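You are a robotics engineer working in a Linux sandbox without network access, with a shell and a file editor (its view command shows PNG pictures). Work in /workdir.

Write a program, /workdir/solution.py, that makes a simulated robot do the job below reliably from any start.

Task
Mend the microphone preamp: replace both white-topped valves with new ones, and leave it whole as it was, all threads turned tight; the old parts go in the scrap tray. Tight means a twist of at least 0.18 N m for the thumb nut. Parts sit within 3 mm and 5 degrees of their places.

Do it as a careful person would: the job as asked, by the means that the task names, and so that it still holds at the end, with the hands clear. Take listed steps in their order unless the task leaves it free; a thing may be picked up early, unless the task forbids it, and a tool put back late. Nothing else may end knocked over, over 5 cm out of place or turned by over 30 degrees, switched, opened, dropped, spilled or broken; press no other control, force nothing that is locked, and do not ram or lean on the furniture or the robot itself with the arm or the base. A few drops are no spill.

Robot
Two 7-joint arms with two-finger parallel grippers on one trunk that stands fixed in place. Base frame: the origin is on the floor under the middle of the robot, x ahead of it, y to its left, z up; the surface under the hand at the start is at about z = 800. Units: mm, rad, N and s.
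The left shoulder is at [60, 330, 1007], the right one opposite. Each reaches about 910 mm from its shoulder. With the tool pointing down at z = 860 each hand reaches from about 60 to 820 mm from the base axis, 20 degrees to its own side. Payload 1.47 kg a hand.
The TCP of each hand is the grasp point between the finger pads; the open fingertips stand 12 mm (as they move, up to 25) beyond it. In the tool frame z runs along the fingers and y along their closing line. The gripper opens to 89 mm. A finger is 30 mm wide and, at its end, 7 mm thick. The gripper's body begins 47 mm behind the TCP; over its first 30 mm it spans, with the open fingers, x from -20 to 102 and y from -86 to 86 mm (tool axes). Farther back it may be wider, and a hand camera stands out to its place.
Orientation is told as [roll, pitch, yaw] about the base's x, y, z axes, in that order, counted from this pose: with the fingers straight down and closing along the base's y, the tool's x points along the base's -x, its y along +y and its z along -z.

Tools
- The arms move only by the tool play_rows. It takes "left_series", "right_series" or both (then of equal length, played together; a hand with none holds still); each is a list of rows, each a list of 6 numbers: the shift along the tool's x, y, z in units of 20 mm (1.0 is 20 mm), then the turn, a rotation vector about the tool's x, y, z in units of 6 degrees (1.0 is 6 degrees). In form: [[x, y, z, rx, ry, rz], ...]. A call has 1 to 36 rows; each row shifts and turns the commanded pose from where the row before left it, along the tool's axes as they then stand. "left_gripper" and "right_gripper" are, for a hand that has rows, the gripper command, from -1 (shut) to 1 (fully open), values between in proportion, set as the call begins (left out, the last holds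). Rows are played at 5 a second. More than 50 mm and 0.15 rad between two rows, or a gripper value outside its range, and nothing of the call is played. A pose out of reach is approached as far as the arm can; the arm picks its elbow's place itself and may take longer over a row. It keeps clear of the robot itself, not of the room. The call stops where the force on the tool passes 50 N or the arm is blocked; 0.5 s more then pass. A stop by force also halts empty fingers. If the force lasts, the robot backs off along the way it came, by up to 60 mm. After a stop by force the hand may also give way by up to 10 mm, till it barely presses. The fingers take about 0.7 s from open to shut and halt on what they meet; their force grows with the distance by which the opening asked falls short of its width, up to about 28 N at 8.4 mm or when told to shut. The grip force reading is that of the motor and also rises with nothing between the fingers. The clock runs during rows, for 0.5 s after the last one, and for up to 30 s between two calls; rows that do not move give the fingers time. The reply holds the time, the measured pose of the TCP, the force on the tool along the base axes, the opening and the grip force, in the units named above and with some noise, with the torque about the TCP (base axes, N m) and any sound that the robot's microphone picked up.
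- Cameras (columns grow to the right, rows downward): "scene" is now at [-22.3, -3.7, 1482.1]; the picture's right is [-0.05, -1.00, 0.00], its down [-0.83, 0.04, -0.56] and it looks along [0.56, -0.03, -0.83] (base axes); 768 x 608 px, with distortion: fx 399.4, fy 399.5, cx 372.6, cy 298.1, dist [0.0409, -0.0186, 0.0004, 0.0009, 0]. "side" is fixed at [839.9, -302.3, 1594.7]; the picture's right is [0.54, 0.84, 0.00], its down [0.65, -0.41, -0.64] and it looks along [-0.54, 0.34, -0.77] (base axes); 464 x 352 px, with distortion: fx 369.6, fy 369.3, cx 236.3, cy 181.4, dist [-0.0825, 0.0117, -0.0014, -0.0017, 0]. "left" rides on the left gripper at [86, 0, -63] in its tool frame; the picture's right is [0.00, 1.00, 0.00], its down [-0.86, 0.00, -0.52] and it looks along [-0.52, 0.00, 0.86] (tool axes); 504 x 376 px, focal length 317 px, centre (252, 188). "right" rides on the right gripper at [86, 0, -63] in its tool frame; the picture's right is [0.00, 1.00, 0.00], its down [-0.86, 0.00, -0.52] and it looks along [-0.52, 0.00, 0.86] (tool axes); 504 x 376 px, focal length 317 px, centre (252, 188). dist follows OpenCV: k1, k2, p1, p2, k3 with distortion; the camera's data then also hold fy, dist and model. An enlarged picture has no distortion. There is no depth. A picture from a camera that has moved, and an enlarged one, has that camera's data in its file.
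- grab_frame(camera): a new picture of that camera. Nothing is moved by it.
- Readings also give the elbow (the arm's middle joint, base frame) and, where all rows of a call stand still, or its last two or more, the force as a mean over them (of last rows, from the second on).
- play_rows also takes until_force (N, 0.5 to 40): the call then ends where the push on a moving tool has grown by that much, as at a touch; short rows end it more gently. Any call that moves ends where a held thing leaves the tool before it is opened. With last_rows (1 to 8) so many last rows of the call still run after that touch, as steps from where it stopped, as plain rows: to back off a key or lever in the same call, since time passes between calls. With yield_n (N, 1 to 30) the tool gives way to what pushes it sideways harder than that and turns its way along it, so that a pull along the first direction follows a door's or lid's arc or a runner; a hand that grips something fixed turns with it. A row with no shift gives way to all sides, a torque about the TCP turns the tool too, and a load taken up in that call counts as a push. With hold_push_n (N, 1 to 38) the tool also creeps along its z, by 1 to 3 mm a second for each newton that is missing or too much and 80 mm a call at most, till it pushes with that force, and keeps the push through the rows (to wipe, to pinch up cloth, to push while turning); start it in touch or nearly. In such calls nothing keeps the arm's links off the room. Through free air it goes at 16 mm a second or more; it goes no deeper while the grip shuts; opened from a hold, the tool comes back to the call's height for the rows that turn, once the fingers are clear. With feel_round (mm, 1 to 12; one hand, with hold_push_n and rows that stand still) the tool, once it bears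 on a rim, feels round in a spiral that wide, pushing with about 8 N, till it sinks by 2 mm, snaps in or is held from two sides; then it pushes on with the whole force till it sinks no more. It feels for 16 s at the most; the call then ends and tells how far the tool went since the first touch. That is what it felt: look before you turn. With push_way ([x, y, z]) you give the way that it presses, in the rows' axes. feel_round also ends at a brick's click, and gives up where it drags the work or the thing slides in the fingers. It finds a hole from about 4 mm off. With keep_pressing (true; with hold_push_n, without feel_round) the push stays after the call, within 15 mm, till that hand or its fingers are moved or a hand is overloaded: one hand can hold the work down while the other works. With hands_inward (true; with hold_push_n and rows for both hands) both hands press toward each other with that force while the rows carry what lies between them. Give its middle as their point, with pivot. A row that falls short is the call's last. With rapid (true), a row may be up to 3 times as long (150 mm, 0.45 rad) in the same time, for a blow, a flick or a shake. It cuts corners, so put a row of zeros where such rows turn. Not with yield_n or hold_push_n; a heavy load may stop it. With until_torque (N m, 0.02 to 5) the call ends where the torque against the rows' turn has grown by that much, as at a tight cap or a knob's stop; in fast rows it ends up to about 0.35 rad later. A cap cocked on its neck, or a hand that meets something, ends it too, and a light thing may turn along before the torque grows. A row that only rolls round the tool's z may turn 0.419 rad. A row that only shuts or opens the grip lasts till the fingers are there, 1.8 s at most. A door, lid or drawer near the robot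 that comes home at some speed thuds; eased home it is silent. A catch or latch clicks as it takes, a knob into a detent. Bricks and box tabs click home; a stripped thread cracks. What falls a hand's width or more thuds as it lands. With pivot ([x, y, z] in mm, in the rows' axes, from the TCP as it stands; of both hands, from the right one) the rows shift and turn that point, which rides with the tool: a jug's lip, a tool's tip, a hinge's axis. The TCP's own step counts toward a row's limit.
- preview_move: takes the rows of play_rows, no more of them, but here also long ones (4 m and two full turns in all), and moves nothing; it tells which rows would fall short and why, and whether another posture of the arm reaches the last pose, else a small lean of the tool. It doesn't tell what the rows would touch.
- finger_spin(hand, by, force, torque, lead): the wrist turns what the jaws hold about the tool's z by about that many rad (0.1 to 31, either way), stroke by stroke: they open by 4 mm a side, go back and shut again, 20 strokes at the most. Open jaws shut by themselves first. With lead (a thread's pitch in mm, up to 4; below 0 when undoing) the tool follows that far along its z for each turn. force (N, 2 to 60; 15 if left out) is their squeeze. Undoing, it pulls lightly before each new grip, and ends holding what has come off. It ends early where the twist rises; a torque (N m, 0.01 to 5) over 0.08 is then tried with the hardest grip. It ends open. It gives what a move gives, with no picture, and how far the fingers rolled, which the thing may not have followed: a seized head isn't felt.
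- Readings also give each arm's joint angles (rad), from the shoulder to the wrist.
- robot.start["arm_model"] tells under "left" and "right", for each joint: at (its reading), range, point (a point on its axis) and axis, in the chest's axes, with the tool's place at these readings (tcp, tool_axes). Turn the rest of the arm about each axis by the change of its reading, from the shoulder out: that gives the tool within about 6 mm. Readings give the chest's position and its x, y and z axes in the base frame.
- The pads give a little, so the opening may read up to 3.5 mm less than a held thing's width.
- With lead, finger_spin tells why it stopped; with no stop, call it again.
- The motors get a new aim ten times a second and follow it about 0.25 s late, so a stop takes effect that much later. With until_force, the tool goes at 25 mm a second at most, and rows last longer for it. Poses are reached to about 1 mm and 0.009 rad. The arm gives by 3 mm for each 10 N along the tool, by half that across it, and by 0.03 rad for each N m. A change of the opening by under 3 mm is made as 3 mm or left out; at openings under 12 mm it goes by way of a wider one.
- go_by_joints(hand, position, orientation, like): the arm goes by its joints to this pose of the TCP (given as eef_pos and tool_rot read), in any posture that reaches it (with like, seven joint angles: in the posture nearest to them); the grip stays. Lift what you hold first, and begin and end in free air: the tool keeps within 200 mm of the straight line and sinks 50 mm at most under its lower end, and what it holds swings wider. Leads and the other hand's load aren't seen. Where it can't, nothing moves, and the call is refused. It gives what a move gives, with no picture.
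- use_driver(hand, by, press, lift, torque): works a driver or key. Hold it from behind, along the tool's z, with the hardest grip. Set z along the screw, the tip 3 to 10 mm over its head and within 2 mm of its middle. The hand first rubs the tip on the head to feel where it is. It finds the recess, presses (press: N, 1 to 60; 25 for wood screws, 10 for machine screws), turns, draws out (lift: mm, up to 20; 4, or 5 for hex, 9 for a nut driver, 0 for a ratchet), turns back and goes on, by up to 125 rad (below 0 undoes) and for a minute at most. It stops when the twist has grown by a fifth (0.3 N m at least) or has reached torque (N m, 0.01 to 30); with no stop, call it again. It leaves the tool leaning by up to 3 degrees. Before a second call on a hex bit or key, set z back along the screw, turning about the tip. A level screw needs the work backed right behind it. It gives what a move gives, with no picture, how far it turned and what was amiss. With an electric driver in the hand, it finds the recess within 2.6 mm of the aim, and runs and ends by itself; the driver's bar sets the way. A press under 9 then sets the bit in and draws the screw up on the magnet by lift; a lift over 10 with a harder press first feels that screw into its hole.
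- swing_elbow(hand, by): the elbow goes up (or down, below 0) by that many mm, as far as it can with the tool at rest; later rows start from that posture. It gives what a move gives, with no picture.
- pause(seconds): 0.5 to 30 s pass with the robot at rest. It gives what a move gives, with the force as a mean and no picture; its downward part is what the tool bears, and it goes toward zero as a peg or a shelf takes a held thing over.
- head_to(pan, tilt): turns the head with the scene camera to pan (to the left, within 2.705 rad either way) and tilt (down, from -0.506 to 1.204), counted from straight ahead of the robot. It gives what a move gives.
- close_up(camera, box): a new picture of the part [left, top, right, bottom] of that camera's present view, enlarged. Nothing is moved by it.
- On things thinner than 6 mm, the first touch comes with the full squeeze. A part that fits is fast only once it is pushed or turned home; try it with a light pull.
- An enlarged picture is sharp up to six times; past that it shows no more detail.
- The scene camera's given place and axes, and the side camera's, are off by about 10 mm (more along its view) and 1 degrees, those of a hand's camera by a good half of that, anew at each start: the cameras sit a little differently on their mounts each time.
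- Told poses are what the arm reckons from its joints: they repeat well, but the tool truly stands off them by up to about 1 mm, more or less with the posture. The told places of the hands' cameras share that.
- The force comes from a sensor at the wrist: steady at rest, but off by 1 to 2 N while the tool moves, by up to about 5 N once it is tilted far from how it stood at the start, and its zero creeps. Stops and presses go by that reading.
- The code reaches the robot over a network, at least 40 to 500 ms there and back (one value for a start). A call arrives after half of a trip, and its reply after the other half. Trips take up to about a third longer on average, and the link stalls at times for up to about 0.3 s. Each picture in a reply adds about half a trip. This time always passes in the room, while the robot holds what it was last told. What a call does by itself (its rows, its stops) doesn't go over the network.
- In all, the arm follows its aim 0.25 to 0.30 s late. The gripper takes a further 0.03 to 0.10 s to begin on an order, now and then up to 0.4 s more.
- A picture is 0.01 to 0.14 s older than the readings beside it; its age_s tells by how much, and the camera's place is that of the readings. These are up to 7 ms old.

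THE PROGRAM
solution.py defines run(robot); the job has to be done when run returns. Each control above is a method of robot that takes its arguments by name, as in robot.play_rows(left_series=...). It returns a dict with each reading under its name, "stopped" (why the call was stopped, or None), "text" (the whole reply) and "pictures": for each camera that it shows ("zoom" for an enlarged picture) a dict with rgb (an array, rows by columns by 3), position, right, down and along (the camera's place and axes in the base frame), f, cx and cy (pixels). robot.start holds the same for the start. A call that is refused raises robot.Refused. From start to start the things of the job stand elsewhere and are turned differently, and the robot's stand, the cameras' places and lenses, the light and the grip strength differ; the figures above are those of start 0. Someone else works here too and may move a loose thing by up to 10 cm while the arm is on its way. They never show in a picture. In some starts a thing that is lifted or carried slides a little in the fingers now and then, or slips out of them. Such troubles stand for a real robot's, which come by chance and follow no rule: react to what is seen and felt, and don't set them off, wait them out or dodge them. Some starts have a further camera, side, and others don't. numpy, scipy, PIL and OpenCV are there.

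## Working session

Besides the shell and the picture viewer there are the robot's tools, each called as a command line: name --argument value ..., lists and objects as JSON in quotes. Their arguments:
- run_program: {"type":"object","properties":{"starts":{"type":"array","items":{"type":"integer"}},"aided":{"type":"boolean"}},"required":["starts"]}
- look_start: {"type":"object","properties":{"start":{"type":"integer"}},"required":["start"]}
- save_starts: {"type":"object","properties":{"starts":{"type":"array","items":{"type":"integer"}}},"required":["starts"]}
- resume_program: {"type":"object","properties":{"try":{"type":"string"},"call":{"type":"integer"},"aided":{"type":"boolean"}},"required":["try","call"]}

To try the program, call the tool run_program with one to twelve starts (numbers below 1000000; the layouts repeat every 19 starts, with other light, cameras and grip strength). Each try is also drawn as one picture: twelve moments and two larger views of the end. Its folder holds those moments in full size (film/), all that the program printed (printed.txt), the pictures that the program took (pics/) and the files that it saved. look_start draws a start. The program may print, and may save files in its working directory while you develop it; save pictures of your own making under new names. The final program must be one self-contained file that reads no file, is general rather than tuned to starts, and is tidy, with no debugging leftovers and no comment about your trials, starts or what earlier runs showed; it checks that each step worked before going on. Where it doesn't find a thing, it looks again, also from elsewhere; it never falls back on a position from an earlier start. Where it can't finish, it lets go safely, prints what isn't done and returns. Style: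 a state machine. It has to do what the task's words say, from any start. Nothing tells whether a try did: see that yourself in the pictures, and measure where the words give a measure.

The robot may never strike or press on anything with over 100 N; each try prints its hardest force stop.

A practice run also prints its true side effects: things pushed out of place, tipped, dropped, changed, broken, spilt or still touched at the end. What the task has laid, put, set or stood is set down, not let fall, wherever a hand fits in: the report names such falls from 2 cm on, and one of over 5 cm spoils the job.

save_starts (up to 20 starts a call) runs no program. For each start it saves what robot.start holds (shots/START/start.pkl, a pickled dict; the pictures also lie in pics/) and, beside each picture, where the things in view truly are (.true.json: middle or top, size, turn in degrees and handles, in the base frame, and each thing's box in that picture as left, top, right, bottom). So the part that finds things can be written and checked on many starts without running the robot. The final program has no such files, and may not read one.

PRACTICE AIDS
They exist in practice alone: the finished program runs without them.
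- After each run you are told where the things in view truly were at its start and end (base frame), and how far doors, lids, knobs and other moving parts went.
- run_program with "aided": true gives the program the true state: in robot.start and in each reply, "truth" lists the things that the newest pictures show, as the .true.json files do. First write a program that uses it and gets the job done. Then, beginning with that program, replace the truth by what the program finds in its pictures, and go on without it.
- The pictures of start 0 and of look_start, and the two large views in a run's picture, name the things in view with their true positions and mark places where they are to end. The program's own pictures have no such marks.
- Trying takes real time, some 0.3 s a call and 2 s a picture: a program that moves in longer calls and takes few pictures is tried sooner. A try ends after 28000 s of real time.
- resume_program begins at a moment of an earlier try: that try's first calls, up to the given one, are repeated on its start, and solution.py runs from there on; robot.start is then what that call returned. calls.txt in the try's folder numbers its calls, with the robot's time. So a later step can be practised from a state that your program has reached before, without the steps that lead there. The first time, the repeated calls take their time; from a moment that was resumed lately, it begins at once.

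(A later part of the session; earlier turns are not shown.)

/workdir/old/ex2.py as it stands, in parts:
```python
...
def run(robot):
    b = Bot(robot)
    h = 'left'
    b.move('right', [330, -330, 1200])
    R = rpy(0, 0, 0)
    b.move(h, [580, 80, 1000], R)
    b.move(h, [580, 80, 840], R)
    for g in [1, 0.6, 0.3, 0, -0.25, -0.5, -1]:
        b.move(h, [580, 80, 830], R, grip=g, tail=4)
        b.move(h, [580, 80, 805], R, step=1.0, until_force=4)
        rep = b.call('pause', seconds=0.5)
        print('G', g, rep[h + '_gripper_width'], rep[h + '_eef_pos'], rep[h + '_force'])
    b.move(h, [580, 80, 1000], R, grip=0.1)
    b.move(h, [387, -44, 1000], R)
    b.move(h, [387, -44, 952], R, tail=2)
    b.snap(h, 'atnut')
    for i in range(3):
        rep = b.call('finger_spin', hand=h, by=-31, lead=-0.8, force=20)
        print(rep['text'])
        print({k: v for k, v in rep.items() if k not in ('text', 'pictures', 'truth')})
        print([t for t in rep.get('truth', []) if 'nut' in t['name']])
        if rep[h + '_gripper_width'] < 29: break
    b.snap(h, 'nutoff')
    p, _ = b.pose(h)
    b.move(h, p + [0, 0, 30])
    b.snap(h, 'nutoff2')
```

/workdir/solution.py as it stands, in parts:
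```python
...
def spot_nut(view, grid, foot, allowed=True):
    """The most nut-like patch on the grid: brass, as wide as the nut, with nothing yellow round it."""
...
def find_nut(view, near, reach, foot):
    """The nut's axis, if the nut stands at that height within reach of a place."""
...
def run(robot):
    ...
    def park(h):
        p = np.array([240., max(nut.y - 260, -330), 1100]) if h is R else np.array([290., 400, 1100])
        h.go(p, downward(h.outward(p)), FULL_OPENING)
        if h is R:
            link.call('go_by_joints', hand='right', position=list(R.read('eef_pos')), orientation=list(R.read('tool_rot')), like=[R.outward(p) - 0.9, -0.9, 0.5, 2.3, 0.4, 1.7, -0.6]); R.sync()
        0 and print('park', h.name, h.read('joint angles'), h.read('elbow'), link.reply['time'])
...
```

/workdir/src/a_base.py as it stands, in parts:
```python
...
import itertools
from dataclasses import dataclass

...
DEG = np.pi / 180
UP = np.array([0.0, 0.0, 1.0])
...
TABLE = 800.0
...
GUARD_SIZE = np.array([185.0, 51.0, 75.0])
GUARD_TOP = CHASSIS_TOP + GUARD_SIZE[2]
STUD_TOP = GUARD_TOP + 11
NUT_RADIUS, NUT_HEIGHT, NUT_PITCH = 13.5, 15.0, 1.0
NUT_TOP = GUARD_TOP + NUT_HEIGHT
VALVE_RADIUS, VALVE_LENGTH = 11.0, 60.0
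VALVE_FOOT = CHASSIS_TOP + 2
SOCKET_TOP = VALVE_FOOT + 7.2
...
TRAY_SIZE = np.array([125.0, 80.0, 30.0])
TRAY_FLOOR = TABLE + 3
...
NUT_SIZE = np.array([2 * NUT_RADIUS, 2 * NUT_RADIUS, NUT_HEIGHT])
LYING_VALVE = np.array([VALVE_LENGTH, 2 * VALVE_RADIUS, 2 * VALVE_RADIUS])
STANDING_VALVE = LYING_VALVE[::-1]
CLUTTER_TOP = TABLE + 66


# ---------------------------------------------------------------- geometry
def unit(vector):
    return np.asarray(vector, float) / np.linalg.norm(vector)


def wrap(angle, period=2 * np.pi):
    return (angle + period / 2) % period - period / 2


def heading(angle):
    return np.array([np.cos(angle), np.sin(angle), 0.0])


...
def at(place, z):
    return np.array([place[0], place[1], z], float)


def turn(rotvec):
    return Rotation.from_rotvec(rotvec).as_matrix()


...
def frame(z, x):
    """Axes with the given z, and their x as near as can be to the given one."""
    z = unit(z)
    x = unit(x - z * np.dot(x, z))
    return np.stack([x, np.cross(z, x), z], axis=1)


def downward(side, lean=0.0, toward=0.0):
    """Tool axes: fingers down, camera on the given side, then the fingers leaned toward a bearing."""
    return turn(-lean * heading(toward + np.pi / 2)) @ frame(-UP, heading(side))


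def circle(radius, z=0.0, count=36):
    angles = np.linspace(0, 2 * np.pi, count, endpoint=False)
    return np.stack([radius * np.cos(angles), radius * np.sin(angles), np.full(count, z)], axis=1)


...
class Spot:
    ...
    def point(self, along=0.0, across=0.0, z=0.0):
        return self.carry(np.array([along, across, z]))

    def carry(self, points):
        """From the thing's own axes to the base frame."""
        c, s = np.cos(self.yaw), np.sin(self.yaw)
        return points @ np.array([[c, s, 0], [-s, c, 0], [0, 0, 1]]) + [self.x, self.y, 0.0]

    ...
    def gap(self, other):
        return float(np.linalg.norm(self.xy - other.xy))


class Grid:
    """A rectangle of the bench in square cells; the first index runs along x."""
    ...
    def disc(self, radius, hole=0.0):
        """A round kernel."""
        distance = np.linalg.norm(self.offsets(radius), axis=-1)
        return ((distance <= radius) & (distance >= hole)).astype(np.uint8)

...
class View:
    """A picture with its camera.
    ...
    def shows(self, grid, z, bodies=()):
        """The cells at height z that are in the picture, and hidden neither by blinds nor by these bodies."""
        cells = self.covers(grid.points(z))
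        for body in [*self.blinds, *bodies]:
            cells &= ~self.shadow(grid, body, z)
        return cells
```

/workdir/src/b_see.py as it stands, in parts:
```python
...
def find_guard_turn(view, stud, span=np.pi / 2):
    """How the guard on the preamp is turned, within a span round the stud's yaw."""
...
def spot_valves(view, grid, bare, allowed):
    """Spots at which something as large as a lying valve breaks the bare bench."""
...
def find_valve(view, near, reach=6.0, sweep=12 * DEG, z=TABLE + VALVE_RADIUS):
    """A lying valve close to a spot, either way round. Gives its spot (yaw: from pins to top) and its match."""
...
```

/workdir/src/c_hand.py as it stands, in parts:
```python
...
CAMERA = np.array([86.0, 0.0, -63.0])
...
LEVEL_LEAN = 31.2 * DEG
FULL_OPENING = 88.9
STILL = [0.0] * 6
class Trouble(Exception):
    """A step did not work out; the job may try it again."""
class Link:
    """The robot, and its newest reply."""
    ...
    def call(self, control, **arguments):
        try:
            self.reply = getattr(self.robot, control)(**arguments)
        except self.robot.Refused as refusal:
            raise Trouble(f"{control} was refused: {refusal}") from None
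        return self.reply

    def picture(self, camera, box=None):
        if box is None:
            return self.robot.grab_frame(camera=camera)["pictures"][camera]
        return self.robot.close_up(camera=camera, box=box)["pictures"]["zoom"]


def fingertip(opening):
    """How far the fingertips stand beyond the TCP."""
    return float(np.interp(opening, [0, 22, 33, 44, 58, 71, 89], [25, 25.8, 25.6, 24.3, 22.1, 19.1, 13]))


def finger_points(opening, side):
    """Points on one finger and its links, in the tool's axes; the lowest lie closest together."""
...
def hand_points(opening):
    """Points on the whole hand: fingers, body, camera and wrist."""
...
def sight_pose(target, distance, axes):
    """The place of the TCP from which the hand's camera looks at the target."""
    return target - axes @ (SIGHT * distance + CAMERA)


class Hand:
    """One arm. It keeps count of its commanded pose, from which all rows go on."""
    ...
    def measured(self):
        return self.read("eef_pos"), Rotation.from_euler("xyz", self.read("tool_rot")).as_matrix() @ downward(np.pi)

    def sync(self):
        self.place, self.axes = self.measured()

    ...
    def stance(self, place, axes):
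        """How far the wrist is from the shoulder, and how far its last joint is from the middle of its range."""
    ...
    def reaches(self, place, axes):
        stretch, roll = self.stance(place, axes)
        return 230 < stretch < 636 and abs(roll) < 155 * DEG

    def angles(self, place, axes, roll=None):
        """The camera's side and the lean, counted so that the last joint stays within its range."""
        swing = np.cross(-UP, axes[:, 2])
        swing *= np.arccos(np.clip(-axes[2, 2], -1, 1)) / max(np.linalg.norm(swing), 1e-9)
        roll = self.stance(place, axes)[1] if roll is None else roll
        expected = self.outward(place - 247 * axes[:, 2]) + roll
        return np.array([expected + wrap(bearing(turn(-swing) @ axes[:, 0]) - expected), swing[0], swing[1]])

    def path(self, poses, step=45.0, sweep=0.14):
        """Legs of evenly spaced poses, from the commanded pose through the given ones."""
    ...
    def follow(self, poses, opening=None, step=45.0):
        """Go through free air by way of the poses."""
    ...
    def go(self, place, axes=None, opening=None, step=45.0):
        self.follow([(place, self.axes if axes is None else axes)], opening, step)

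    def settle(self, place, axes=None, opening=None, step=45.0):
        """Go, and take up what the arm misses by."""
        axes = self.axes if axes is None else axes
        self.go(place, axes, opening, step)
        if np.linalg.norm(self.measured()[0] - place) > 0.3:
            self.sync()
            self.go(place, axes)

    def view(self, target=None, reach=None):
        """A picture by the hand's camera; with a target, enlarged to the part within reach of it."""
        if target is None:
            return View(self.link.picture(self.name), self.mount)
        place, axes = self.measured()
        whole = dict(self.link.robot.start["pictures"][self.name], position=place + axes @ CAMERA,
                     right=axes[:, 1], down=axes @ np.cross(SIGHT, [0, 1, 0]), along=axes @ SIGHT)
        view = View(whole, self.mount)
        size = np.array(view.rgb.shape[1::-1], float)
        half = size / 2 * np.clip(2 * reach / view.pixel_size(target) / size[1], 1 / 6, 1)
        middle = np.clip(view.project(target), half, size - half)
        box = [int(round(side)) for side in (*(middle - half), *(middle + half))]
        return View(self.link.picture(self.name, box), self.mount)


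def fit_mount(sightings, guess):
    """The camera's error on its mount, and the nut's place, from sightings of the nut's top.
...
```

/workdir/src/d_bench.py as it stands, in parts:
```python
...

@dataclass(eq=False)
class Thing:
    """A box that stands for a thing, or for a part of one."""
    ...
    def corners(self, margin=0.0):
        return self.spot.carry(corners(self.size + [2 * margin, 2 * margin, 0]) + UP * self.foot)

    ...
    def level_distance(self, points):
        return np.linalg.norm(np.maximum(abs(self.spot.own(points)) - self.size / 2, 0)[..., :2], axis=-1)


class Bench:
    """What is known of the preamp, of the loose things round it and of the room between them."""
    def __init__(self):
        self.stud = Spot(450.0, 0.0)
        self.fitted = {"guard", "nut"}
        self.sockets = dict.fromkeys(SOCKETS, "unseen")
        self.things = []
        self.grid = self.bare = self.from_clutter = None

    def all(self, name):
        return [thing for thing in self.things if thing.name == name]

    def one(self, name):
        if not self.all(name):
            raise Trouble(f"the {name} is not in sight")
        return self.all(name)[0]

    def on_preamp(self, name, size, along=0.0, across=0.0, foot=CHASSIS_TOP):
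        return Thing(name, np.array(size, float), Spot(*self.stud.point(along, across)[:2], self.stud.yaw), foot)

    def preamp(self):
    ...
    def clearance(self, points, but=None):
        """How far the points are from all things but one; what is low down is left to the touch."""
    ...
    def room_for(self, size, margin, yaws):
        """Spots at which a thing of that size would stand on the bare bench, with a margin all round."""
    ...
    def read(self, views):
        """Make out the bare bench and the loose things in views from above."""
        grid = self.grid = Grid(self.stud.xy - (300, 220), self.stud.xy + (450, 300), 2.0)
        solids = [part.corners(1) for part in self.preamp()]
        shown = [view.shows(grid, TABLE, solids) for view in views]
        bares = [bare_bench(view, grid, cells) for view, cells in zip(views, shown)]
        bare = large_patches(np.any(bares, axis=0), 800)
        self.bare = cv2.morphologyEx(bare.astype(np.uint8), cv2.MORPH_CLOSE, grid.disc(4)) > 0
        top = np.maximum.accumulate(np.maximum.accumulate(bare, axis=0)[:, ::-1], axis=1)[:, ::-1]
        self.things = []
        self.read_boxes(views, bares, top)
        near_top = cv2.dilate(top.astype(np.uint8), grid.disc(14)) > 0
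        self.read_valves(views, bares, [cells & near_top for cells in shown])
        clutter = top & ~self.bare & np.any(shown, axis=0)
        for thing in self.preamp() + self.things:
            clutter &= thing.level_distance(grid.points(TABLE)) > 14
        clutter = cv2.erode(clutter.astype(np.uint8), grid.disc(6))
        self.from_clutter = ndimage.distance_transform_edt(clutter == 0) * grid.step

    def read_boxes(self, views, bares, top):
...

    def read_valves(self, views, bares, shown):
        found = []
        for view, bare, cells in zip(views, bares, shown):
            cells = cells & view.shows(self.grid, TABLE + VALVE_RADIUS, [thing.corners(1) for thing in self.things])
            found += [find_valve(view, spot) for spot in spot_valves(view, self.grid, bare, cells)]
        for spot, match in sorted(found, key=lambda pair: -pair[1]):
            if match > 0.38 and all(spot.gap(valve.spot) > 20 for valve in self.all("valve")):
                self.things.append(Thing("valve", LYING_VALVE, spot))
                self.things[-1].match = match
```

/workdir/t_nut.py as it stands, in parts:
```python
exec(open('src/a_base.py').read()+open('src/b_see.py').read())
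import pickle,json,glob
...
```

View /workdir/v/m.png

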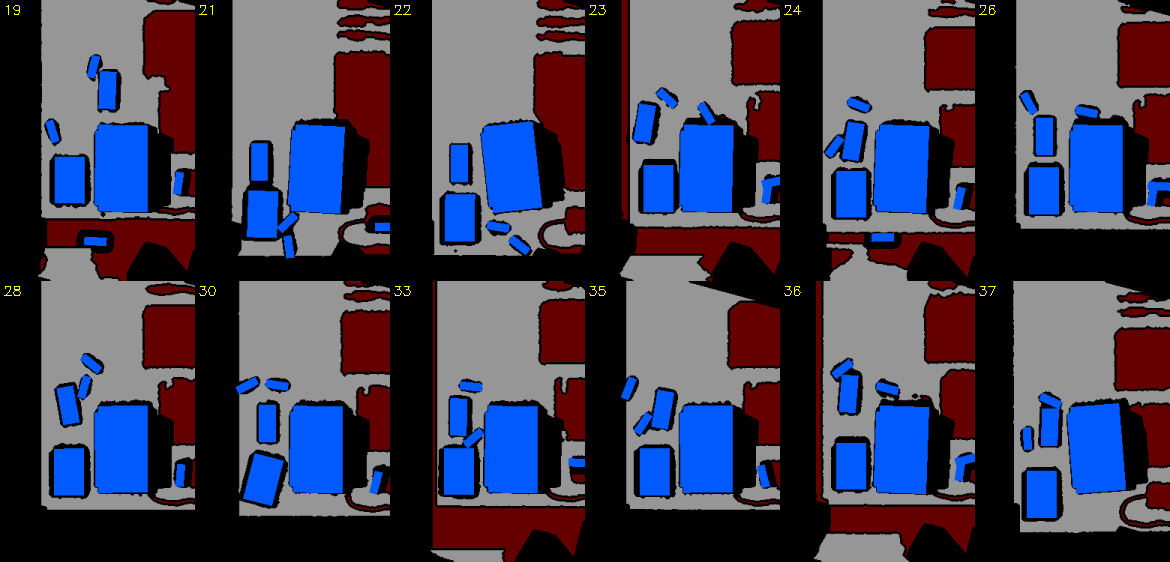

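```bash
cd /workdir && python - <<'E'
d=open('src/d_bench.py').read()
d=d.replace('''        grid = self.grid = Grid(self.stud.xy - (300, 220), self.stud.xy + (450, 300), 2.0)
''','''        grid = self.grid = Grid((STAND_FRONT, self.stud.y - 220), (960, self.stud.y + 320), 2.0)
''')
d=d.replace('''        """Make out the bare bench and the loose things in views from above."""''','''        """Make out the bare bench and the loose things in views from above. Gives spots that may hold a valve."""''')
d=d.replace('''        self.read_valves(views, bares, [cells & near_top for cells in shown])
        clutter = top & ~self.bare & np.any(shown, axis=0)
        for thing in self.preamp() + self.things:
            clutter &= thing.level_distance(grid.points(TABLE)) > 14
        clutter = cv2.erode(clutter.astype(np.uint8), grid.disc(6))
        self.from_clutter = ndimage.distance_transform_edt(clutter == 0) * grid.step
''','''        self.clutter = top & ~self.bare & np.any(shown, axis=0)
        self.sort_out_clutter()
        return self.likely_valves(views, bares, [cells & near_top for cells in shown])

    def sort_out_clutter(self):
        """Clutter is what stands on the bench and is none of the known things."""
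        for thing in self.preamp() + self.things:
            self.clutter &= thing.level_distance(self.grid.points(TABLE)) > 14
        core = cv2.erode(self.clutter.astype(np.uint8), self.grid.disc(6))
        self.from_clutter = ndimage.distance_transform_edt(core == 0) * self.grid.step
''')
d=d.replace("self.grid = self.bare = self.from_clutter = None","self.grid = self.bare = self.clutter = self.from_clutter = None")
i=d.index('    def read_valves')
d=d[:i]+'''    def likely_valves(self, views, bares, shown):
        found, spots = [], []
        for view, bare, cells in zip(views, bares, shown):
            cells = cells & view.shows(self.grid, TABLE + VALVE_RADIUS, [thing.corners(1) for thing in self.things])
            found += [find_valve(view, spot) for spot in spot_valves(view, self.grid, bare, cells)]
        for spot, match in sorted(found, key=lambda pair: -pair[1]):
            if match > 0.3 and all(spot.gap(other) > 20 for other in spots):
                spots.append(spot)
        return spots
'''
open('src/d_bench.py','w').write(d)
a=open('src/a_base.py').read()
a=a.replace("CLUTTER_TOP = TABLE + 66\n","CLUTTER_TOP = TABLE + 66\nSTAND_FRONT = 216.0\n")
a=a.replace("from dataclasses import dataclass","from dataclasses import dataclass, replace")
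a=a.replace('''@dataclass
class Spot''','''def lattice(size, step=12.0):
    """Points throughout a box that stands on the origin."""
    shares = [np.linspace(low, low + 1, int(np.ceil(length / step)) + 1) for low, length in zip((-0.5, -0.5, 0), size)]
    return np.array(list(itertools.product(*shares))) * size


@dataclass
class Spot''')
open('src/a_base.py','w').write(a)
c=open('src/c_hand.py').read()
c=c.replace('''    def angles(self''','''    def eased(self, place, axes):
        """The pose, leaned outward as little as it takes to reach it."""
        hinge = -heading(self.outward(place) + np.pi / 2)
        options = [turn(hinge * lean) @ axes for lean in np.arange(0, 46, 2) * DEG]
        return place, next((each for each in options if self.stance(place, each)[0] < 630), axes)

    def angles(self''')
c=c.replace('''    def view(self, target=None, reach=None):
        """A picture by the hand's camera; with a target, enlarged to the part within reach of it."""
        if target is None:
            return View(self.link.picture(self.name), self.mount)
        place, axes = self.measured()
''','''    def feel(self, goal, force=2.5, slowly=0.0):
        """Go straight toward the goal, the last mm slowly, till the tool is pushed against. Tells whether it is."""
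        length = np.linalg.norm(goal - self.place)
        slowly = min(slowly, length)
        marks = np.r_[np.linspace(0, length - slowly, int(np.ceil((length - slowly) / 3.5)) + 1)[1:],
                      np.linspace(length - slowly, length, int(np.ceil(slowly / 0.6)) + 1)[1:]]
        rows = self.rows([(self.place + (goal - self.place) * mark / length, self.axes) for mark in marks])
        for first in range(0, len(rows), 36):
            if self.play(rows[first:first + 36], until_force=force)["stopped"]:
                self.sync()
                return True
        self.place = goal
        return False

    def blinds(self):
        """What stands in the camera's way, in the tool's axes."""
        swelling = corners(np.full(3, 8.0)) - 4 * UP
        return [(finger_points(self.opening, side)[:-9, None] + swelling).reshape(-1, 3) for side in (-1, 1)]

    def view(self, target=None, reach=None):
        """A picture by the hand's camera; with a target, enlarged to the part within reach of it."""
        place, axes = self.measured()
        blinds = [body @ axes.T + place for body in self.blinds()]
        if target is None:
            return View(self.link.picture(self.name), self.mount, blinds)
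''')
c=c.replace("return View(self.link.picture(self.name, box), self.mount)","return View(self.link.picture(self.name, box), self.mount, blinds)")
open('src/c_hand.py','w').write(c)
E
cat > src/e_work.py <<'E'


# ---------------------------------------------------------------- taking and putting

@dataclass(eq=False)
class Grip:
    """How a hand takes a thing: the tool's pose in the thing's own axes, and the fingers on the way in."""
    hand: "Worker"
    place: np.ndarray
    axes: np.ndarray
    opening: float
    aside: float = 0.0

    def pose(self, thing):
        return thing.spot.carry(self.place + UP * thing.foot), turn(UP * thing.spot.yaw) @ self.axes

    def way_in(self, thing):
        place, axes = self.pose(thing)
        return place + axes[:, 1] * self.aside, axes

    def fits(self, thing, margin):
        return self.hand.fits(*self.way_in(thing), self.opening, margin, but=thing)

    def in_tool(self, points):
        return (points - self.place) @ self.axes


class Slip(Trouble):
    """What a hand held has left it."""

    def __init__(self, thing, place):
        super().__init__(f"the {thing.name} slipped from the fingers")
        self.thing, self.place = thing, place


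class Worker(Hand):
    """A hand that minds the things on the bench, and what it holds."""

    def __init__(self, link, name, bench):
        super().__init__(link, name)
        self.bench = bench
        self.load = self.grip = None
        self.parked = False

    def play(self, rows, opening=None, **options):
        self.parked = False
        reply = super().play(rows, opening, **options)
        if self.load is not None and self.opening < self.load.size[1] - 8:
            lost, self.load = self.load, None
            self.sync()
            raise Slip(lost, self.place)
        return reply

    def blinds(self):
        return super().blinds() + ([] if self.load is None else [self.grip.in_tool(corners(self.load.size))])

    def body(self, opening):
        points = hand_points(opening)
        return points if self.load is None else np.vstack([points, self.grip.in_tool(lattice(self.load.size))])

    def fits(self, place, axes, opening, margin, but=None):
        return self.reaches(place, axes) and self.bench.clearance(hand_points(opening) @ axes.T + place, but) >= margin

    def is_clear(self, body, place, axes, margin):
        points = body @ axes.T + place
        return points[:, 2].min() > TABLE + margin and self.bench.clearance(points) > margin

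    def route(self, place, axes, opening):
        """Poses that lead to the given one, over the things on the way and no higher."""
        body = np.vstack([self.body(self.opening), hand_points(opening)])
        for height in np.arange(min(self.place[2], place[2]), 1140, 10):
            poses = [self.eased(at(end, height), end_axes) if height > end[2] else (end, end_axes)
                     for end, end_axes in ((self.place, self.axes), (place, axes))]
            if all(self.is_clear(body, *pose, 10) for pose in self.path(poses, 12, 0.07)[1]):
                return [*poses, (place, axes)]
        raise Trouble(f"the {self.name} hand has no free way")

    def travel(self, place, axes, opening=None):
        poses = self.route(place, axes, self.opening if opening is None else opening)
        self.follow(poses, opening, 45.0 if self.load is None else 30.0)

    def park(self):
        """Wait at the hand's own side, with the elbow turned in."""
        if self.parked:
            return
        left = self.name == "left"
        place = np.array([290.0, 400.0, 1100.0] if left else [240.0, max(self.bench.stud.y - 260, -330), 1100.0])
        outward = self.outward(place)
        self.travel(place, downward(outward), FULL_OPENING if self.load is None else None)
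        posture = [-outward, -0.9, 0, 2.3, 0, 1.7, 0] if left else [outward - 0.9, -0.9, 0.5, 2.3, 0.4, 1.7, -0.6]
        self.link.call("go_by_joints", hand=self.name, position=list(self.read("eef_pos")),
                       orientation=list(self.read("tool_rot")), like=posture)
        self.sync()
        self.parked = True

    def hover(self, target, axes, reach, nearest=75):
        """Look at a target from where the hand would go on to it."""
        opening = 70.0 if self.load is None else None
        body = self.body(opening or self.opening)
        for distance in range(nearest, 260, 15):
            pose = self.eased(target - axes[:, 2] * distance, axes)
            if self.is_clear(body, *pose, 10):
                break
        self.travel(*pose, opening)
        return self.view(target, reach)

    def reach_round(self, thing, grip):
        """Bring the open fingers round a thing."""
        place, axes = grip.way_in(thing)
        start = place - axes[:, 2] * (thing.top[2] + 10 + fingertip(grip.opening) - place[2]) / -axes[2, 2]
        self.travel(*self.eased(start, axes), grip.opening)
        self.settle(start, axes)
        if self.feel(place, 4.0):
            self.go(start)
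            raise Trouble(f"the fingers met something on the way to the {thing.name}")

    def close_on(self, thing, grip):
        self.play([STILL] * 4, 0.0)
        if abs(self.opening - thing.size[1] + 1) > 3:
            self.let_go(grip.opening)
            raise Trouble(f"the fingers missed the {thing.name}")
        self.load, self.grip = thing, grip

    def take(self, thing, grip):
        self.reach_round(thing, grip)
        self.close_on(thing, grip)
        if thing in self.bench.things:
            self.bench.things.remove(thing)

    def let_go(self, opening, back=40.0):
        self.load = None
        self.play([STILL] * 3, opening)
        self.go(*self.eased(self.place - self.axes[:, 2] * back, self.axes), step=15.0)

    def set_down(self, place, axes):
        """Lower the load till it bears on what is under it, at about that pose."""
        self.travel(*self.eased(place + UP * 24, axes))
        self.go(place + UP * 24, axes)
        if not self.feel(place - UP * 8, slowly=14.0) or self.place[2] > place[2] + 16:
            self.go(place + UP * 24)
            raise Trouble(f"the {self.load.name} found no firm stand")

    def put(self, spot):
        thing = replace(self.load, spot=spot, foot=TABLE)
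        self.set_down(*self.grip.pose(thing))
        self.let_go(self.grip.opening)
        self.bench.things.append(thing)
        return thing


# ---------------------------------------------------------------- choosing grips and places

PIN_END_HOLD = 8.0
TOP_HOLD = 54.0


def nut_grip(hand, side):
    return Grip(hand, UP * 28.0, downward(side), 44.0)


def guard_grip(hand, side, lean):
    axes = downward(side, lean, side)
    return Grip(hand, UP * (GUARD_SIZE[2] - 9) - 8 * axes[:, 2], axes, 66.0)


def top_grip(hand, side):
    return Grip(hand, UP * TOP_HOLD, downward(side), 36.0)


def facing(hand, thing):
    """Bearings for the camera's side, in the thing's own axes, the easiest for the wrist first."""
    return [hand.outward(thing.spot.xy) - thing.spot.yaw + twist * DEG for twist in (0, 30, -30, 60, -60, 90, -90)]


def first_fitting(grips, thing, margin):
    for grip in grips:
        if grip.fits(thing, margin):
            return grip
    raise Trouble(f"no hand gets at the {thing.name}")


def lying_grips():
    """Ways to take a lying valve, the plainest first: (place, axes, opening, aside, margin, leaves the top free)."""
    found = []
    for hold, side, pitch, roll, (opening, aside, margin, tightness) in itertools.product(
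            (PIN_END_HOLD, 5, 11, 22, 30, 38, 44), (0, np.pi), (0, 10, -10, 20, -20, 30, -30, 40, -40), (0, 8, -8, 16, -16),
            ((34, 0, 5, 0), (29, 0, 3, 12), (32, 3.5, 2.5, 20), (32, -3.5, 2.5, 20), (30, 3.5, 1, 140), (30, -3.5, 1, 140))):
        axes = turn([roll * DEG, 0, 0]) @ turn([0, -pitch * DEG, 0]) @ downward(side)
        lowest = min(axes[2] @ (x, y, fingertip(opening))
                     for x in (-15, 15) for y in (aside - opening / 2 - 7, aside + opening / 2 + 7))
        depth = (-lowest + 2.2 - VALVE_RADIUS) / -axes[2, 2]
        if depth - 15 * abs(np.tan(pitch * DEG)) * 0.7 < 23.5:
            frees_top = hold < 12 and -10 <= pitch <= 20
            cost = abs(pitch) + 2 * abs(roll) + abs(hold - (PIN_END_HOLD if frees_top else 30)) + side + tightness
            place = np.array([hold - VALVE_LENGTH / 2, 0, VALVE_RADIUS]) - axes[:, 2] * depth
            found.append((cost, (place, axes, opening, aside, margin, frees_top)))
    return [grip for _, grip in sorted(found, key=lambda pair: pair[0])]


LYING_GRIPS = lying_grips()


def lying_grip(hands, valve, frees_top):
    """The plainest grip on a lying valve, or None; one that frees its top lets the other hand take it over."""
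    for place, axes, opening, aside, margin, free in LYING_GRIPS:
        for hand in hands if free or not frees_top else ():
            grip = Grip(hand, place, axes, opening, aside)
            if grip.fits(valve, margin):
                return grip
    return None


def plan_guard_stand(bench, hands, guard):
    """A grip on the fitted guard, and a spot on the bench to which that grip brings it, away from the valves."""
    spots = bench.room_for(GUARD_SIZE, 8, np.arange(-90, 91, 15) * DEG)
    valves = np.array([thing.top for thing in bench.all("valve")] + [bench.one("tray").top])

    def cost(spot):
        crowding = np.maximum(115 - Thing("guard", GUARD_SIZE, spot).level_distance(valves), 0)
        return (crowding ** 2).sum() / 20 + spot.gap(bench.stud) * 0.3 + abs(spot.yaw) * 10

    for spot in sorted(spots, key=cost):
        for lean, hand in itertools.product(np.array([0, 12, 24, 36]) * DEG, hands):
            grip = guard_grip(hand, 0.0, lean)
            standing = replace(guard, spot=spot, foot=TABLE)
            if (grip.fits(standing, 8) and hand.stance(*grip.pose(replace(standing, foot=TABLE + 45)))[0] < 630
                    and hand.reaches(*grip.pose(replace(guard, foot=guard.foot + 30)))):
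                return grip, spot
    raise Trouble("there is no room for the guard")


def plan_nut_stand(bench, hand, keep_off):
    """A spot for the nut at which the hand gets at it from two sides, away from the given things."""
    def cost(spot):
        gaps = np.array([thing.level_distance(spot.point()) for thing in keep_off])
        return (np.maximum(70 - gaps, 0) ** 2).sum() / 5 + spot.gap(bench.stud)

    for spot in sorted(bench.room_for(NUT_SIZE, 6, [0.0]), key=cost):
        nut = Thing("nut", NUT_SIZE, spot)
        for side in facing(hand, nut):
            grip = nut_grip(hand, side)
            if grip.fits(nut, 6) and hand.stance(*grip.pose(replace(nut, foot=TABLE + 30)))[0] < 630:
                return spot, side
    raise Trouble("there is no room for the nut")


def plan_valve_stand(bench, grip, pickers):
    """A spot to which this grip brings a lying valve, and from which one of the pickers can hand it over."""
    def cost(spot):
        return spot.gap(bench.stud) + abs(wrap(spot.yaw)) * 20

    for spot in sorted(bench.room_for(LYING_VALVE, 20, np.arange(-180, 180, 30) * DEG), key=cost):
        valve = Thing("valve", LYING_VALVE, spot)
        if (grip.hand.fits(*grip.pose(valve), grip.opening, 6) and grip.hand.reaches(*grip.pose(replace(valve, foot=TABLE + 30)))
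                and any(Grip(hand, *each[:4]).fits(valve, 10) for each in LYING_GRIPS[:12] if each[5] for hand in pickers)):
            return spot
    raise Trouble("there is no room to lay the valve")


def plan_lay_down(hand, tray, ends):
    """A pose in which a valve held by its top leans into the tray, as flat as can be, and the end it lies at."""
    inside = TRAY_SIZE[:2] / 2 - 8
    for lean, along in itertools.product(np.array([62, 52, 42, 32, 20]) * DEG, ends):
        for yaw in np.array([60, -60, 120, -120, 90, -90, 30, -30, 150, -150, 0, 180]) * DEG:
            half = abs(heading(yaw)[:2]) * VALVE_LENGTH / 2 + abs(heading(yaw)[1::-1]) * 6
            if half[1] > inside[1] + 0.5:
                continue
            toward = tray.spot.yaw + yaw
            axes = downward(toward, lean, toward)
            rest = max(6 * np.sin(lean), VALVE_RADIUS * np.sin(lean) - 7 * np.cos(lean))
            pins = (tray.spot.point(along * min(30, inside[0] - half[0]), 0, TRAY_FLOOR + rest)
                    + heading(toward) * (VALVE_LENGTH / 2 - 1))
            place = pins - axes[:, 2] * TOP_HOLD
            if hand.fits(place, axes, 34, 3) and hand.stance(place, axes)[0] > 330:
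                return (place, axes), along
    return None, None


def plan_handover(giver, taker):
    """Poses in which the two hands, leaned toward each other, both hold the giver's valve."""
    bench = giver.bench
    way_in_tool = giver.grip.axes[0]
    middle_in_tool = giver.grip.in_tool(UP * VALVE_RADIUS)
    lean = np.pi / 4 + np.arcsin(way_in_tool[2]) / 2
    across = unit([0, taker.shoulder[1], 0])
    way = across * np.sin(lean) + UP * np.cos(lean)
    giver_axes = frame(way, UP) @ frame(way_in_tool, -UP).T
    taker_axes = frame(-way, -UP)
    for z, y, x in itertools.product(range(900, 1100, 20), (60, 100, 20), (0, -50, 50, -100, 100)):
        middle = np.array([np.clip(bench.stud.x, 420, 500) + x, bench.stud.y + y, z])
        giver_pose = middle - giver_axes @ middle_in_tool, giver_axes
        taker_pose = middle + way * (TOP_HOLD - VALVE_LENGTH / 2), taker_axes
        if (giver.fits(*giver_pose, 40, 18) and taker.fits(*taker_pose, 40, 18)
                and giver.stance(*giver_pose)[0] > 330 and taker.stance(taker_pose[0] + way * 100, taker_axes)[0] > 330):
            return giver_pose, taker_pose
    raise Trouble("there is no room to hand the valve over")
E
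cat > src/f_job.py <<'E'


# ---------------------------------------------------------------- the job

class Job:
    """The state machine. Each state is a method that does one step, checks it and names the next state."""

    def __init__(self, robot):
        self.link = Link(robot)
        self.bench = Bench()
        self.left, self.right = (Worker(self.link, name, self.bench) for name in ("left", "right"))
        self.hands = [self.left, self.right]
        self.hand = self.left
        self.socket = None
        self.stand = None
        self.free_ends = [-1, 1]

    def run(self):
        state = self.locate
        while state is not None:
            state = self.step(state)

    def step(self, state):
        return state()

    def other(self, hand):
        return self.right if hand is self.left else self.left

    def use(self, hand):
        self.other(hand).park()
        self.hand = hand
        return hand

    def by_reach(self, place):
        return sorted(self.hands, key=lambda hand: np.linalg.norm(place[:2] - hand.shoulder[:2]))

    # ---- finding the work

    def locate(self):
        view = View(self.link.robot.start["pictures"]["scene"])
        nut = spot_nut(view, Grid((STAND_FRONT, -450), (850, 450), 1.5), GUARD_TOP)
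        if nut is None:
            raise Trouble("the preamp is not in sight")
        self.bench.stud = nut
        return self.calibrate

    def calibrate(self):
        for hand in (self.right, self.left):
            self.use(hand)
            self.sight_nut(hand)
        return self.survey

    def sight_nut(self, hand):
        """Look at the nut from several sides, to learn how the hand's camera sits."""
        stud, sightings = self.bench.stud, []
        outward = hand.outward(stud.xy)
        lean = LEVEL_LEAN if hand is self.left else 0.0
        plan = [(0, lean, 250, 0), (-100, 0, 270, 110), (-100, 0, 158, 0), (0, 0, 158, 0), (100, 0, 158, 0),
                (100, 0, 270, -110), (0, lean, 190, 0)]
        hand.mount = np.zeros(6)
        for twist, lean, farthest, aside in plan:
            axes, top = downward(outward + twist * DEG, lean, outward), stud.point(z=NUT_TOP)
            places = [sight_pose(top, distance, axes) + axes[:, 1] * aside for distance in range(farthest, 140, -20)]
            hand.go(*hand.eased(next((place for place in places if hand.reaches(place, axes)), places[-1]), axes))
            view = hand.view(top, 35 if sightings else 70)
            nut = find_nut(view, stud.xy, 35 if sightings else 60, GUARD_TOP)
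            if nut is not None:
                sightings.append((view.picture, view.axes.T @ unit(nut.point(z=NUT_TOP) - view.origin),
                                  0.6 if lean else 0.4 if aside else 0.15))
                hand.mount, stud, misses = fit_mount(sightings, nut)
        if len(sightings) < 5 or np.median(abs(misses)) > 2:
            raise Trouble(f"the {hand.name} camera did not keep sight of the nut")
        hand.parked = False
        self.bench.stud = Spot(stud.x, stud.y, find_guard_turn(hand.view(stud.point(z=GUARD_TOP), 105), stud))

    def survey(self):
        hand, bench = self.use(self.left), self.bench
        axes = downward(-15 * DEG, LEVEL_LEAN, -15 * DEG)
        views = []
        for x in (300, 430, 560, 690, 820):
            place = np.array([x, bench.stud.y + 40, 1150.0]) - axes @ CAMERA
            while hand.stance(place, axes)[0] > 630:
                place = place - 10 * heading(hand.outward(place))
            hand.travel(place, axes, FULL_OPENING)
            views.append(hand.view())
        for spot in bench.read(views)[:8]:
            if len(bench.all("valve")) < 2:
                self.confirm_valve(hand, spot)
        bench.sort_out_clutter()
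        if len(bench.all("valve")) < 2:
            raise Trouble("a new valve is not in sight")
        return self.unscrew

    def confirm_valve(self, hand, spot):
        middle = spot.point(z=TABLE + VALVE_RADIUS)
        outward = hand.outward(middle)
        axes = downward(outward, LEVEL_LEAN, outward)
        place = sight_pose(middle, 300, axes)
        while hand.stance(place, axes)[0] > 630:
            place = place - 10 * heading(outward)
        hand.travel(place, axes)
        spot, match = find_valve(hand.view(middle, 50), spot, 8.0, 20 * DEG)
        if match > 0.48 and all(spot.gap(valve.spot) > 15 for valve in self.bench.all("valve")):
            self.bench.things.append(Thing("valve", LYING_VALVE, spot))

    # ---- opening the preamp

    def unscrew(self):
        bench = self.bench
        guard = bench.on_preamp("guard", GUARD_SIZE)
        bench.things.append(replace(guard, spot=plan_guard_stand(bench, self.hands, guard)[1], foot=TABLE))
        try:
            hand = self.use(self.left)
            self.stand = plan_nut_stand(bench, hand, bench.all("valve") + bench.all("guard"))
        finally:
            bench.things.pop()
        nut = bench.on_preamp("nut", NUT_SIZE, foot=GUARD_TOP)
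        grip = nut_grip(hand, facing(hand, nut)[0])
        spot = find_nut(hand.hover(nut.top, grip.pose(nut)[1], 35), nut.spot.xy, 20, GUARD_TOP)
        if spot is None:
            raise Trouble("the nut is not where it was")
        bench.stud = nut.spot = Spot(spot.x, spot.y, bench.stud.yaw)
        hand.reach_round(nut, grip)
        for _ in range(8):
            stopped = self.link.call("finger_spin", hand=hand.name, by=-31, lead=-NUT_PITCH, force=20)["stopped"]
            hand.sync()
            if stopped and "come off" in stopped:
                break
        else:
            raise Trouble("the nut does not come off")
        hand.close_on(nut, grip)
        if hand.feel(hand.place + UP * 20, 8.0):
            raise Trouble("the nut is still on its thread")
        bench.fitted.remove("nut")
        return self.stow_nut

    def stow_nut(self):
        spot, side = self.stand
        self.hand.grip = nut_grip(self.hand, side)
        self.hand.put(spot)
        return self.lift_guard

    def lift_guard(self):
        bench = self.bench
        guard = bench.on_preamp("guard", GUARD_SIZE)
        grip, self.stand = plan_guard_stand(bench, self.hands, guard)
        hand = self.use(grip.hand)
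        hand.hover(guard.top, grip.pose(guard)[1], 105, 110)
        hand.take(guard, grip)
        if hand.feel(hand.place + UP * 30, 10.0):
            raise Trouble("the guard is stuck")
        bench.fitted.remove("guard")
        hand.go(*hand.eased(hand.place + UP * 68, hand.axes), step=20.0)
        return self.stow_guard

    def stow_guard(self):
        self.hand.put(self.stand)
        return self.inspect

    # ---- changing the valves

    def inspect(self):
        bench = self.bench
        hand = self.use(self.left)
        outward = hand.outward(bench.stud.xy)
        hand.hover(bench.stud.point(z=VALVE_FOOT + VALVE_LENGTH), downward(outward, LEVEL_LEAN, outward), 105, 150)
        bench.sockets.update({-69.0: "sound", -27.0: "old", 27.0: "sound", 69.0: "old"})
        return self.choose

    def choose(self):
        for wanted, state in (("old", self.pull), ("empty", self.pick)):
            for along, content in self.bench.sockets.items():
                if content == wanted:
                    self.socket = along
                    return state
        return self.fetch_guard

    def seated(self):
        return self.bench.on_preamp("valve", STANDING_VALVE, self.socket, foot=VALVE_FOOT)

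    def socket_grips(self):
        valve = self.seated()
        return [grip for grip in (top_grip(hand, 0.0) for hand in self.hands)
                if grip.hand.reaches(*grip.pose(replace(valve, foot=valve.foot + 22)))]

    def pull(self):
        bench, valve = self.bench, self.seated()
        valve.name = "old valve"
        grips = [grip for grip in self.socket_grips() if plan_lay_down(grip.hand, bench.one("tray"), self.free_ends)[0]]
        if not grips:
            raise Trouble("no hand gets from the old valve to the tray")
        grip = grips[0]
        hand = self.use(grip.hand)
        hand.hover(valve.top, grip.pose(valve)[1], 45)
        hand.take(valve, grip)
        hand.go(hand.place + UP * 22, step=1.5)
        bench.sockets[self.socket] = "empty"
        return self.scrap

    def scrap(self):
        hand, tray = self.hand, self.bench.one("tray")
        (place, axes), end = plan_lay_down(hand, tray, self.free_ends)
        hand.travel(place + UP * 60, axes)
        hand.view()
        hand.set_down(place, axes)
        hand.let_go(34.0, 50.0)
        self.free_ends.remove(end)
        outward = hand.outward(tray.top)
        hand.hover(tray.top, downward(outward), 80, 130)
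        return self.choose

    def plan_pick(self, valves, hands):
        pickers = [hand for hand in hands if any(grip.hand is not hand for grip in self.socket_grips())]
        for frees_top, able in ((True, pickers), (False, hands)):
            for valve in valves:
                grip = lying_grip(able, valve, frees_top)
                if grip is not None:
                    return valve, grip, frees_top
        raise Trouble("no hand gets at a new valve")

    def pick(self):
        valve, grip, _ = self.plan_pick(self.bench.all("valve"), self.hands)
        hand = self.use(grip.hand)
        view = hand.hover(valve.spot.point(z=TABLE + VALVE_RADIUS), grip.pose(valve)[1], 50)
        spot, match = find_valve(view, valve.spot, 8.0, 20 * DEG)
        if match < 0.45:
            raise Trouble("the new valve is not where it was")
        valve.spot = spot
        valve, grip, frees_top = self.plan_pick([valve], [hand])
        hand.take(valve, grip)
        hand.go(*hand.eased(hand.place + UP * 25, hand.axes), step=8.0)
        return self.hand_over if frees_top else self.lay_aside

    def lay_aside(self):
        pickers = [self.other(grip.hand) for grip in self.socket_grips()]
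        self.hand.put(plan_valve_stand(self.bench, self.hand.grip, pickers))
        return self.pick

    def hand_over(self):
        giver, taker = self.hand, self.other(self.hand)
        giver_pose, (place, axes) = plan_handover(giver, taker)
        giver.travel(*giver_pose)
        giver.settle(*giver_pose)
        taker.travel(place - axes[:, 2] * 100, axes, 44.0)
        taker.view(place + axes[:, 2] * 24, 45)
        taker.settle(place - axes[:, 2] * 45, step=20.0)
        if taker.feel(place, 4.0):
            raise Trouble("the fingers met something on the way to the valve")
        taker.close_on(self.seated(), top_grip(taker, 0.0))
        giver.let_go(40.0, 70.0)
        self.use(taker)
        return self.insert

    def insert(self):
        hand, valve = self.hand, self.seated()
        home, axes = hand.grip.pose(valve)
        hand.travel(*hand.eased(home + UP * 45, axes))
        hand.view(at(home, SOCKET_TOP), 30)
        hand.settle(home + UP * 18 + axes[:, 1] * 4.5, axes, step=10.0)
        if not hand.feel(hand.place - UP * 18, slowly=18.0):
            raise Trouble("the valve did not meet its socket")
        rim = hand.place[2]
        for along in (0, 2.2, -2.2, 4.4, -4.4):
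            if self.seek(at(home + axes[:, 0] * along, rim), axes, 1.0, 0.8):
                break
        else:
            raise Trouble("the pins did not find the socket")
        hand.play([STILL] * 10, hold_push_n=18, yield_n=1)
        hand.sync()
        if hand.place[2] > rim - 5.5:
            hand.play([STILL] * 10, hold_push_n=36, yield_n=1)
            hand.sync()
        if hand.place[2] > rim - 5.5:
            raise Trouble("the valve does not go home")
        hand.let_go(36.0, 45.0)
        self.bench.sockets[self.socket] = "new"
        hand.hover(valve.top, axes, 45)
        return self.choose

    def seek(self, place, axes, radius, depth):
        """Set the load on at a place and rub it round. Tells whether it sank below that place by the depth."""
        hand = self.hand
        hand.go(at(hand.place, place[2] + 2.5))
        hand.settle(place + UP * 2.5, axes)
        if not hand.feel(place - UP * (depth + 2), slowly=9.0) or hand.place[2] < place[2] - depth:
            return True
        points = [*circle(radius, count=6)] * 2 + [np.zeros(3)]
        hand.play(hand.rows([(hand.place + point, hand.axes) for point in points]), hold_push_n=4)
        hand.sync()
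        return hand.place[2] < place[2] - depth

    # ---- closing the preamp

    def fetch_guard(self):
        guard = self.bench.one("guard")
        grip = first_fitting((guard_grip(hand, side, lean * DEG) for lean in (0, 12, 24, 36) for hand in self.hands
                              for side in (0, np.pi)
                              if hand.stance(*guard_grip(hand, side, lean * DEG).pose(replace(guard, foot=TABLE + 45)))[0] < 632), guard, 5)
        hand = self.use(grip.hand)
        hand.hover(guard.top, grip.pose(guard)[1], 105, 110)
        hand.view(guard.top, 30)
        hand.take(guard, grip)
        hand.go(*hand.eased(hand.place + UP * 20, hand.axes), step=8.0)
        return self.fit_guard

    def fit_guard(self):
        hand, bench = self.hand, self.bench
        home, axes = hand.grip.pose(bench.on_preamp("guard", GUARD_SIZE))
        hand.travel(*hand.eased(home + UP * 98, axes))
        hand.settle(home + UP * 25, axes, step=15.0)
        hand.view(bench.stud.point(z=STUD_TOP), 30)
        hand.feel(home - UP * 5, slowly=24.0)
        for along in (0, 0, 2.2, -2.2, 4.4, -4.4):
            if hand.place[2] < home[2] + 2:
                break
            self.seek(at(home + heading(bench.stud.yaw) * along, hand.place[2]), axes, 1.2, 2.0)
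            hand.feel(at(hand.place, home[2] - 5), slowly=24.0)
        else:
            raise Trouble("the guard does not go down over the stud")
        hand.let_go(hand.grip.opening, 45.0)
        bench.fitted.add("guard")
        return self.fetch_nut

    def fetch_nut(self):
        nut = self.bench.one("nut")
        grip = first_fitting((nut_grip(hand, side) for hand in self.hands for side in facing(hand, nut)), nut, 4)
        hand = self.use(grip.hand)
        spot = find_nut(hand.hover(nut.top, grip.pose(nut)[1], 35), nut.spot.xy, 20, TABLE)
        if spot is None:
            raise Trouble("the nut is not where it was")
        nut.spot = spot
        hand.take(nut, grip)
        hand.go(*hand.eased(hand.place + UP * 20, hand.axes), step=8.0)
        return self.screw

    def screw(self):
        hand, bench = self.hand, self.bench
        nut = bench.on_preamp("nut", NUT_SIZE, foot=STUD_TOP)
        hand.grip = nut_grip(hand, facing(hand, nut)[0])
        place, axes = hand.grip.pose(nut)
        hand.travel(*hand.eased(place + UP * 14, axes))
        hand.settle(place + UP * 8, axes)
        hand.feel(place - UP * 9, slowly=17.0)
        hand.load = None
        for _ in range(6):
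            stopped = self.link.call("finger_spin", hand=hand.name, by=31, lead=NUT_PITCH, force=20, torque=0.27)["stopped"]
            hand.sync()
            if stopped:
                break
        hand.let_go(44.0)
        bench.fitted.add("nut")
        return self.finish

    def finish(self):
        for hand in (self.hand, self.other(self.hand)):
            hand.park()
        return None


def run(robot):
    Job(robot).run()
E
cat > z_dev.py <<'E'


# ---- development hooks
import pickle, traceback, re as _re
np.set_printoptions(precision=1, suppress=True, linewidth=170)
_LOG = open('log.txt', 'w'); _VIEWS = []; _NOW = dict(state='', job=None)
def log(*a): print(*a, file=_LOG, flush=True)
def _truth(rep):
    return ' '.join(f"{t['name'].split()[0][:6]}{t['name'].split()[-1][:3]}{[round(float(c),1) for c in t['centre']]}y{t.get('yaw')}t{t.get('tilt')}".replace(' ', '')
                    for t in rep.get('truth', []) if 'centre' in t and any(k in t['name'] for k in ('topped', 'nut', 'guard', 'tray', 'valve holder', 'microphone')))
class _Spy:
    def __init__(self, robot): self._r = robot; self.start = robot.start; self.Refused = robot.Refused; self.n = 0
    def __getattr__(self, name):
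        def f(**k):
            self.n += 1
            try: rep = getattr(self._r, name)(**k)
            except self._r.Refused as e:
                log(self.n, name, 'REFUSED', e); raise
            h = k.get('hand') or k.get('camera') or ('left' if 'left_series' in k else 'right')
            opts = {a: (len(b) if 'series' in a else round(b, 2) if isinstance(b, float) else b) for a, b in k.items() if a not in ('position', 'orientation', 'like', 'hand', 'camera')}
            if name in ('grab_frame', 'close_up'): log(self.n, name, h, f'#{len(_VIEWS)}', _truth(rep))
            elif name == 'preview_move': log(self.n, name, rep['text'][:200])
            elif h + '_eef_pos' in rep:
                log(self.n, f"{rep['time']:.0f}s", name[:6], h[0], ' '.join(f"{a.split('_')[-1][:5]}={b}" for a, b in opts.items()), rep[h + '_eef_pos'], 'w', rep[h + '_gripper_width'], 'F', rep[h + '_force'], 'el', [int(e) for e in rep[h + '_elbow']],
                    rep.get('fingers rolled', ''), ' '.join(_re.findall(r'heard: .*', rep['text'])), (rep['stopped'] or '')[:130])
            self.last_truth = rep.get('truth')
            return rep
        return f
_view = Hand.view
def _keep(self, target=None, reach=None):
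    v = _view(self, target, reach)
    _VIEWS.append(dict(state=_NOW['state'], hand=self.name, picture=v.picture, mount=self.mount.copy(), blinds=[b[::7] for b in v.blinds], target=target, stud=(self.bench.stud.x, self.bench.stud.y, self.bench.stud.yaw), pose=self.measured(), truth=self.link.robot.last_truth))
    return v
Hand.view = _keep
_step = Job.step
def _logged(self, state):
    _NOW['state'] = state.__name__; log('=====', state.__name__, 'socket', self.socket)
    return _step(self, state)
Job.step = _logged
def run(robot):
    job = Job(_Spy(robot))
    try: job.run()
    except Exception as e:
        print('FAILED in', _NOW['state'], repr(e)); log('FAILED', traceback.format_exc())
    finally:
        log('things', [(t.name, t.spot.xy, round(t.spot.yaw / DEG)) for t in job.bench.things])
        pickle.dump(_VIEWS, open('views.pkl', 'wb'))
E
cat > build.sh <<'E'
#!/bin/sh
cd /workdir
if [ "$1" = final ]; then cat src/[a-g]_*.py > solution.py; else cat src/[a-g]_*.py z_dev.py > solution.py; fi
python -c "import solution"
E
chmod +x build.sh && time ./build.sh
```

```text
real	0m0.750s
user	0m0.795s
sys	0m0.064s
```

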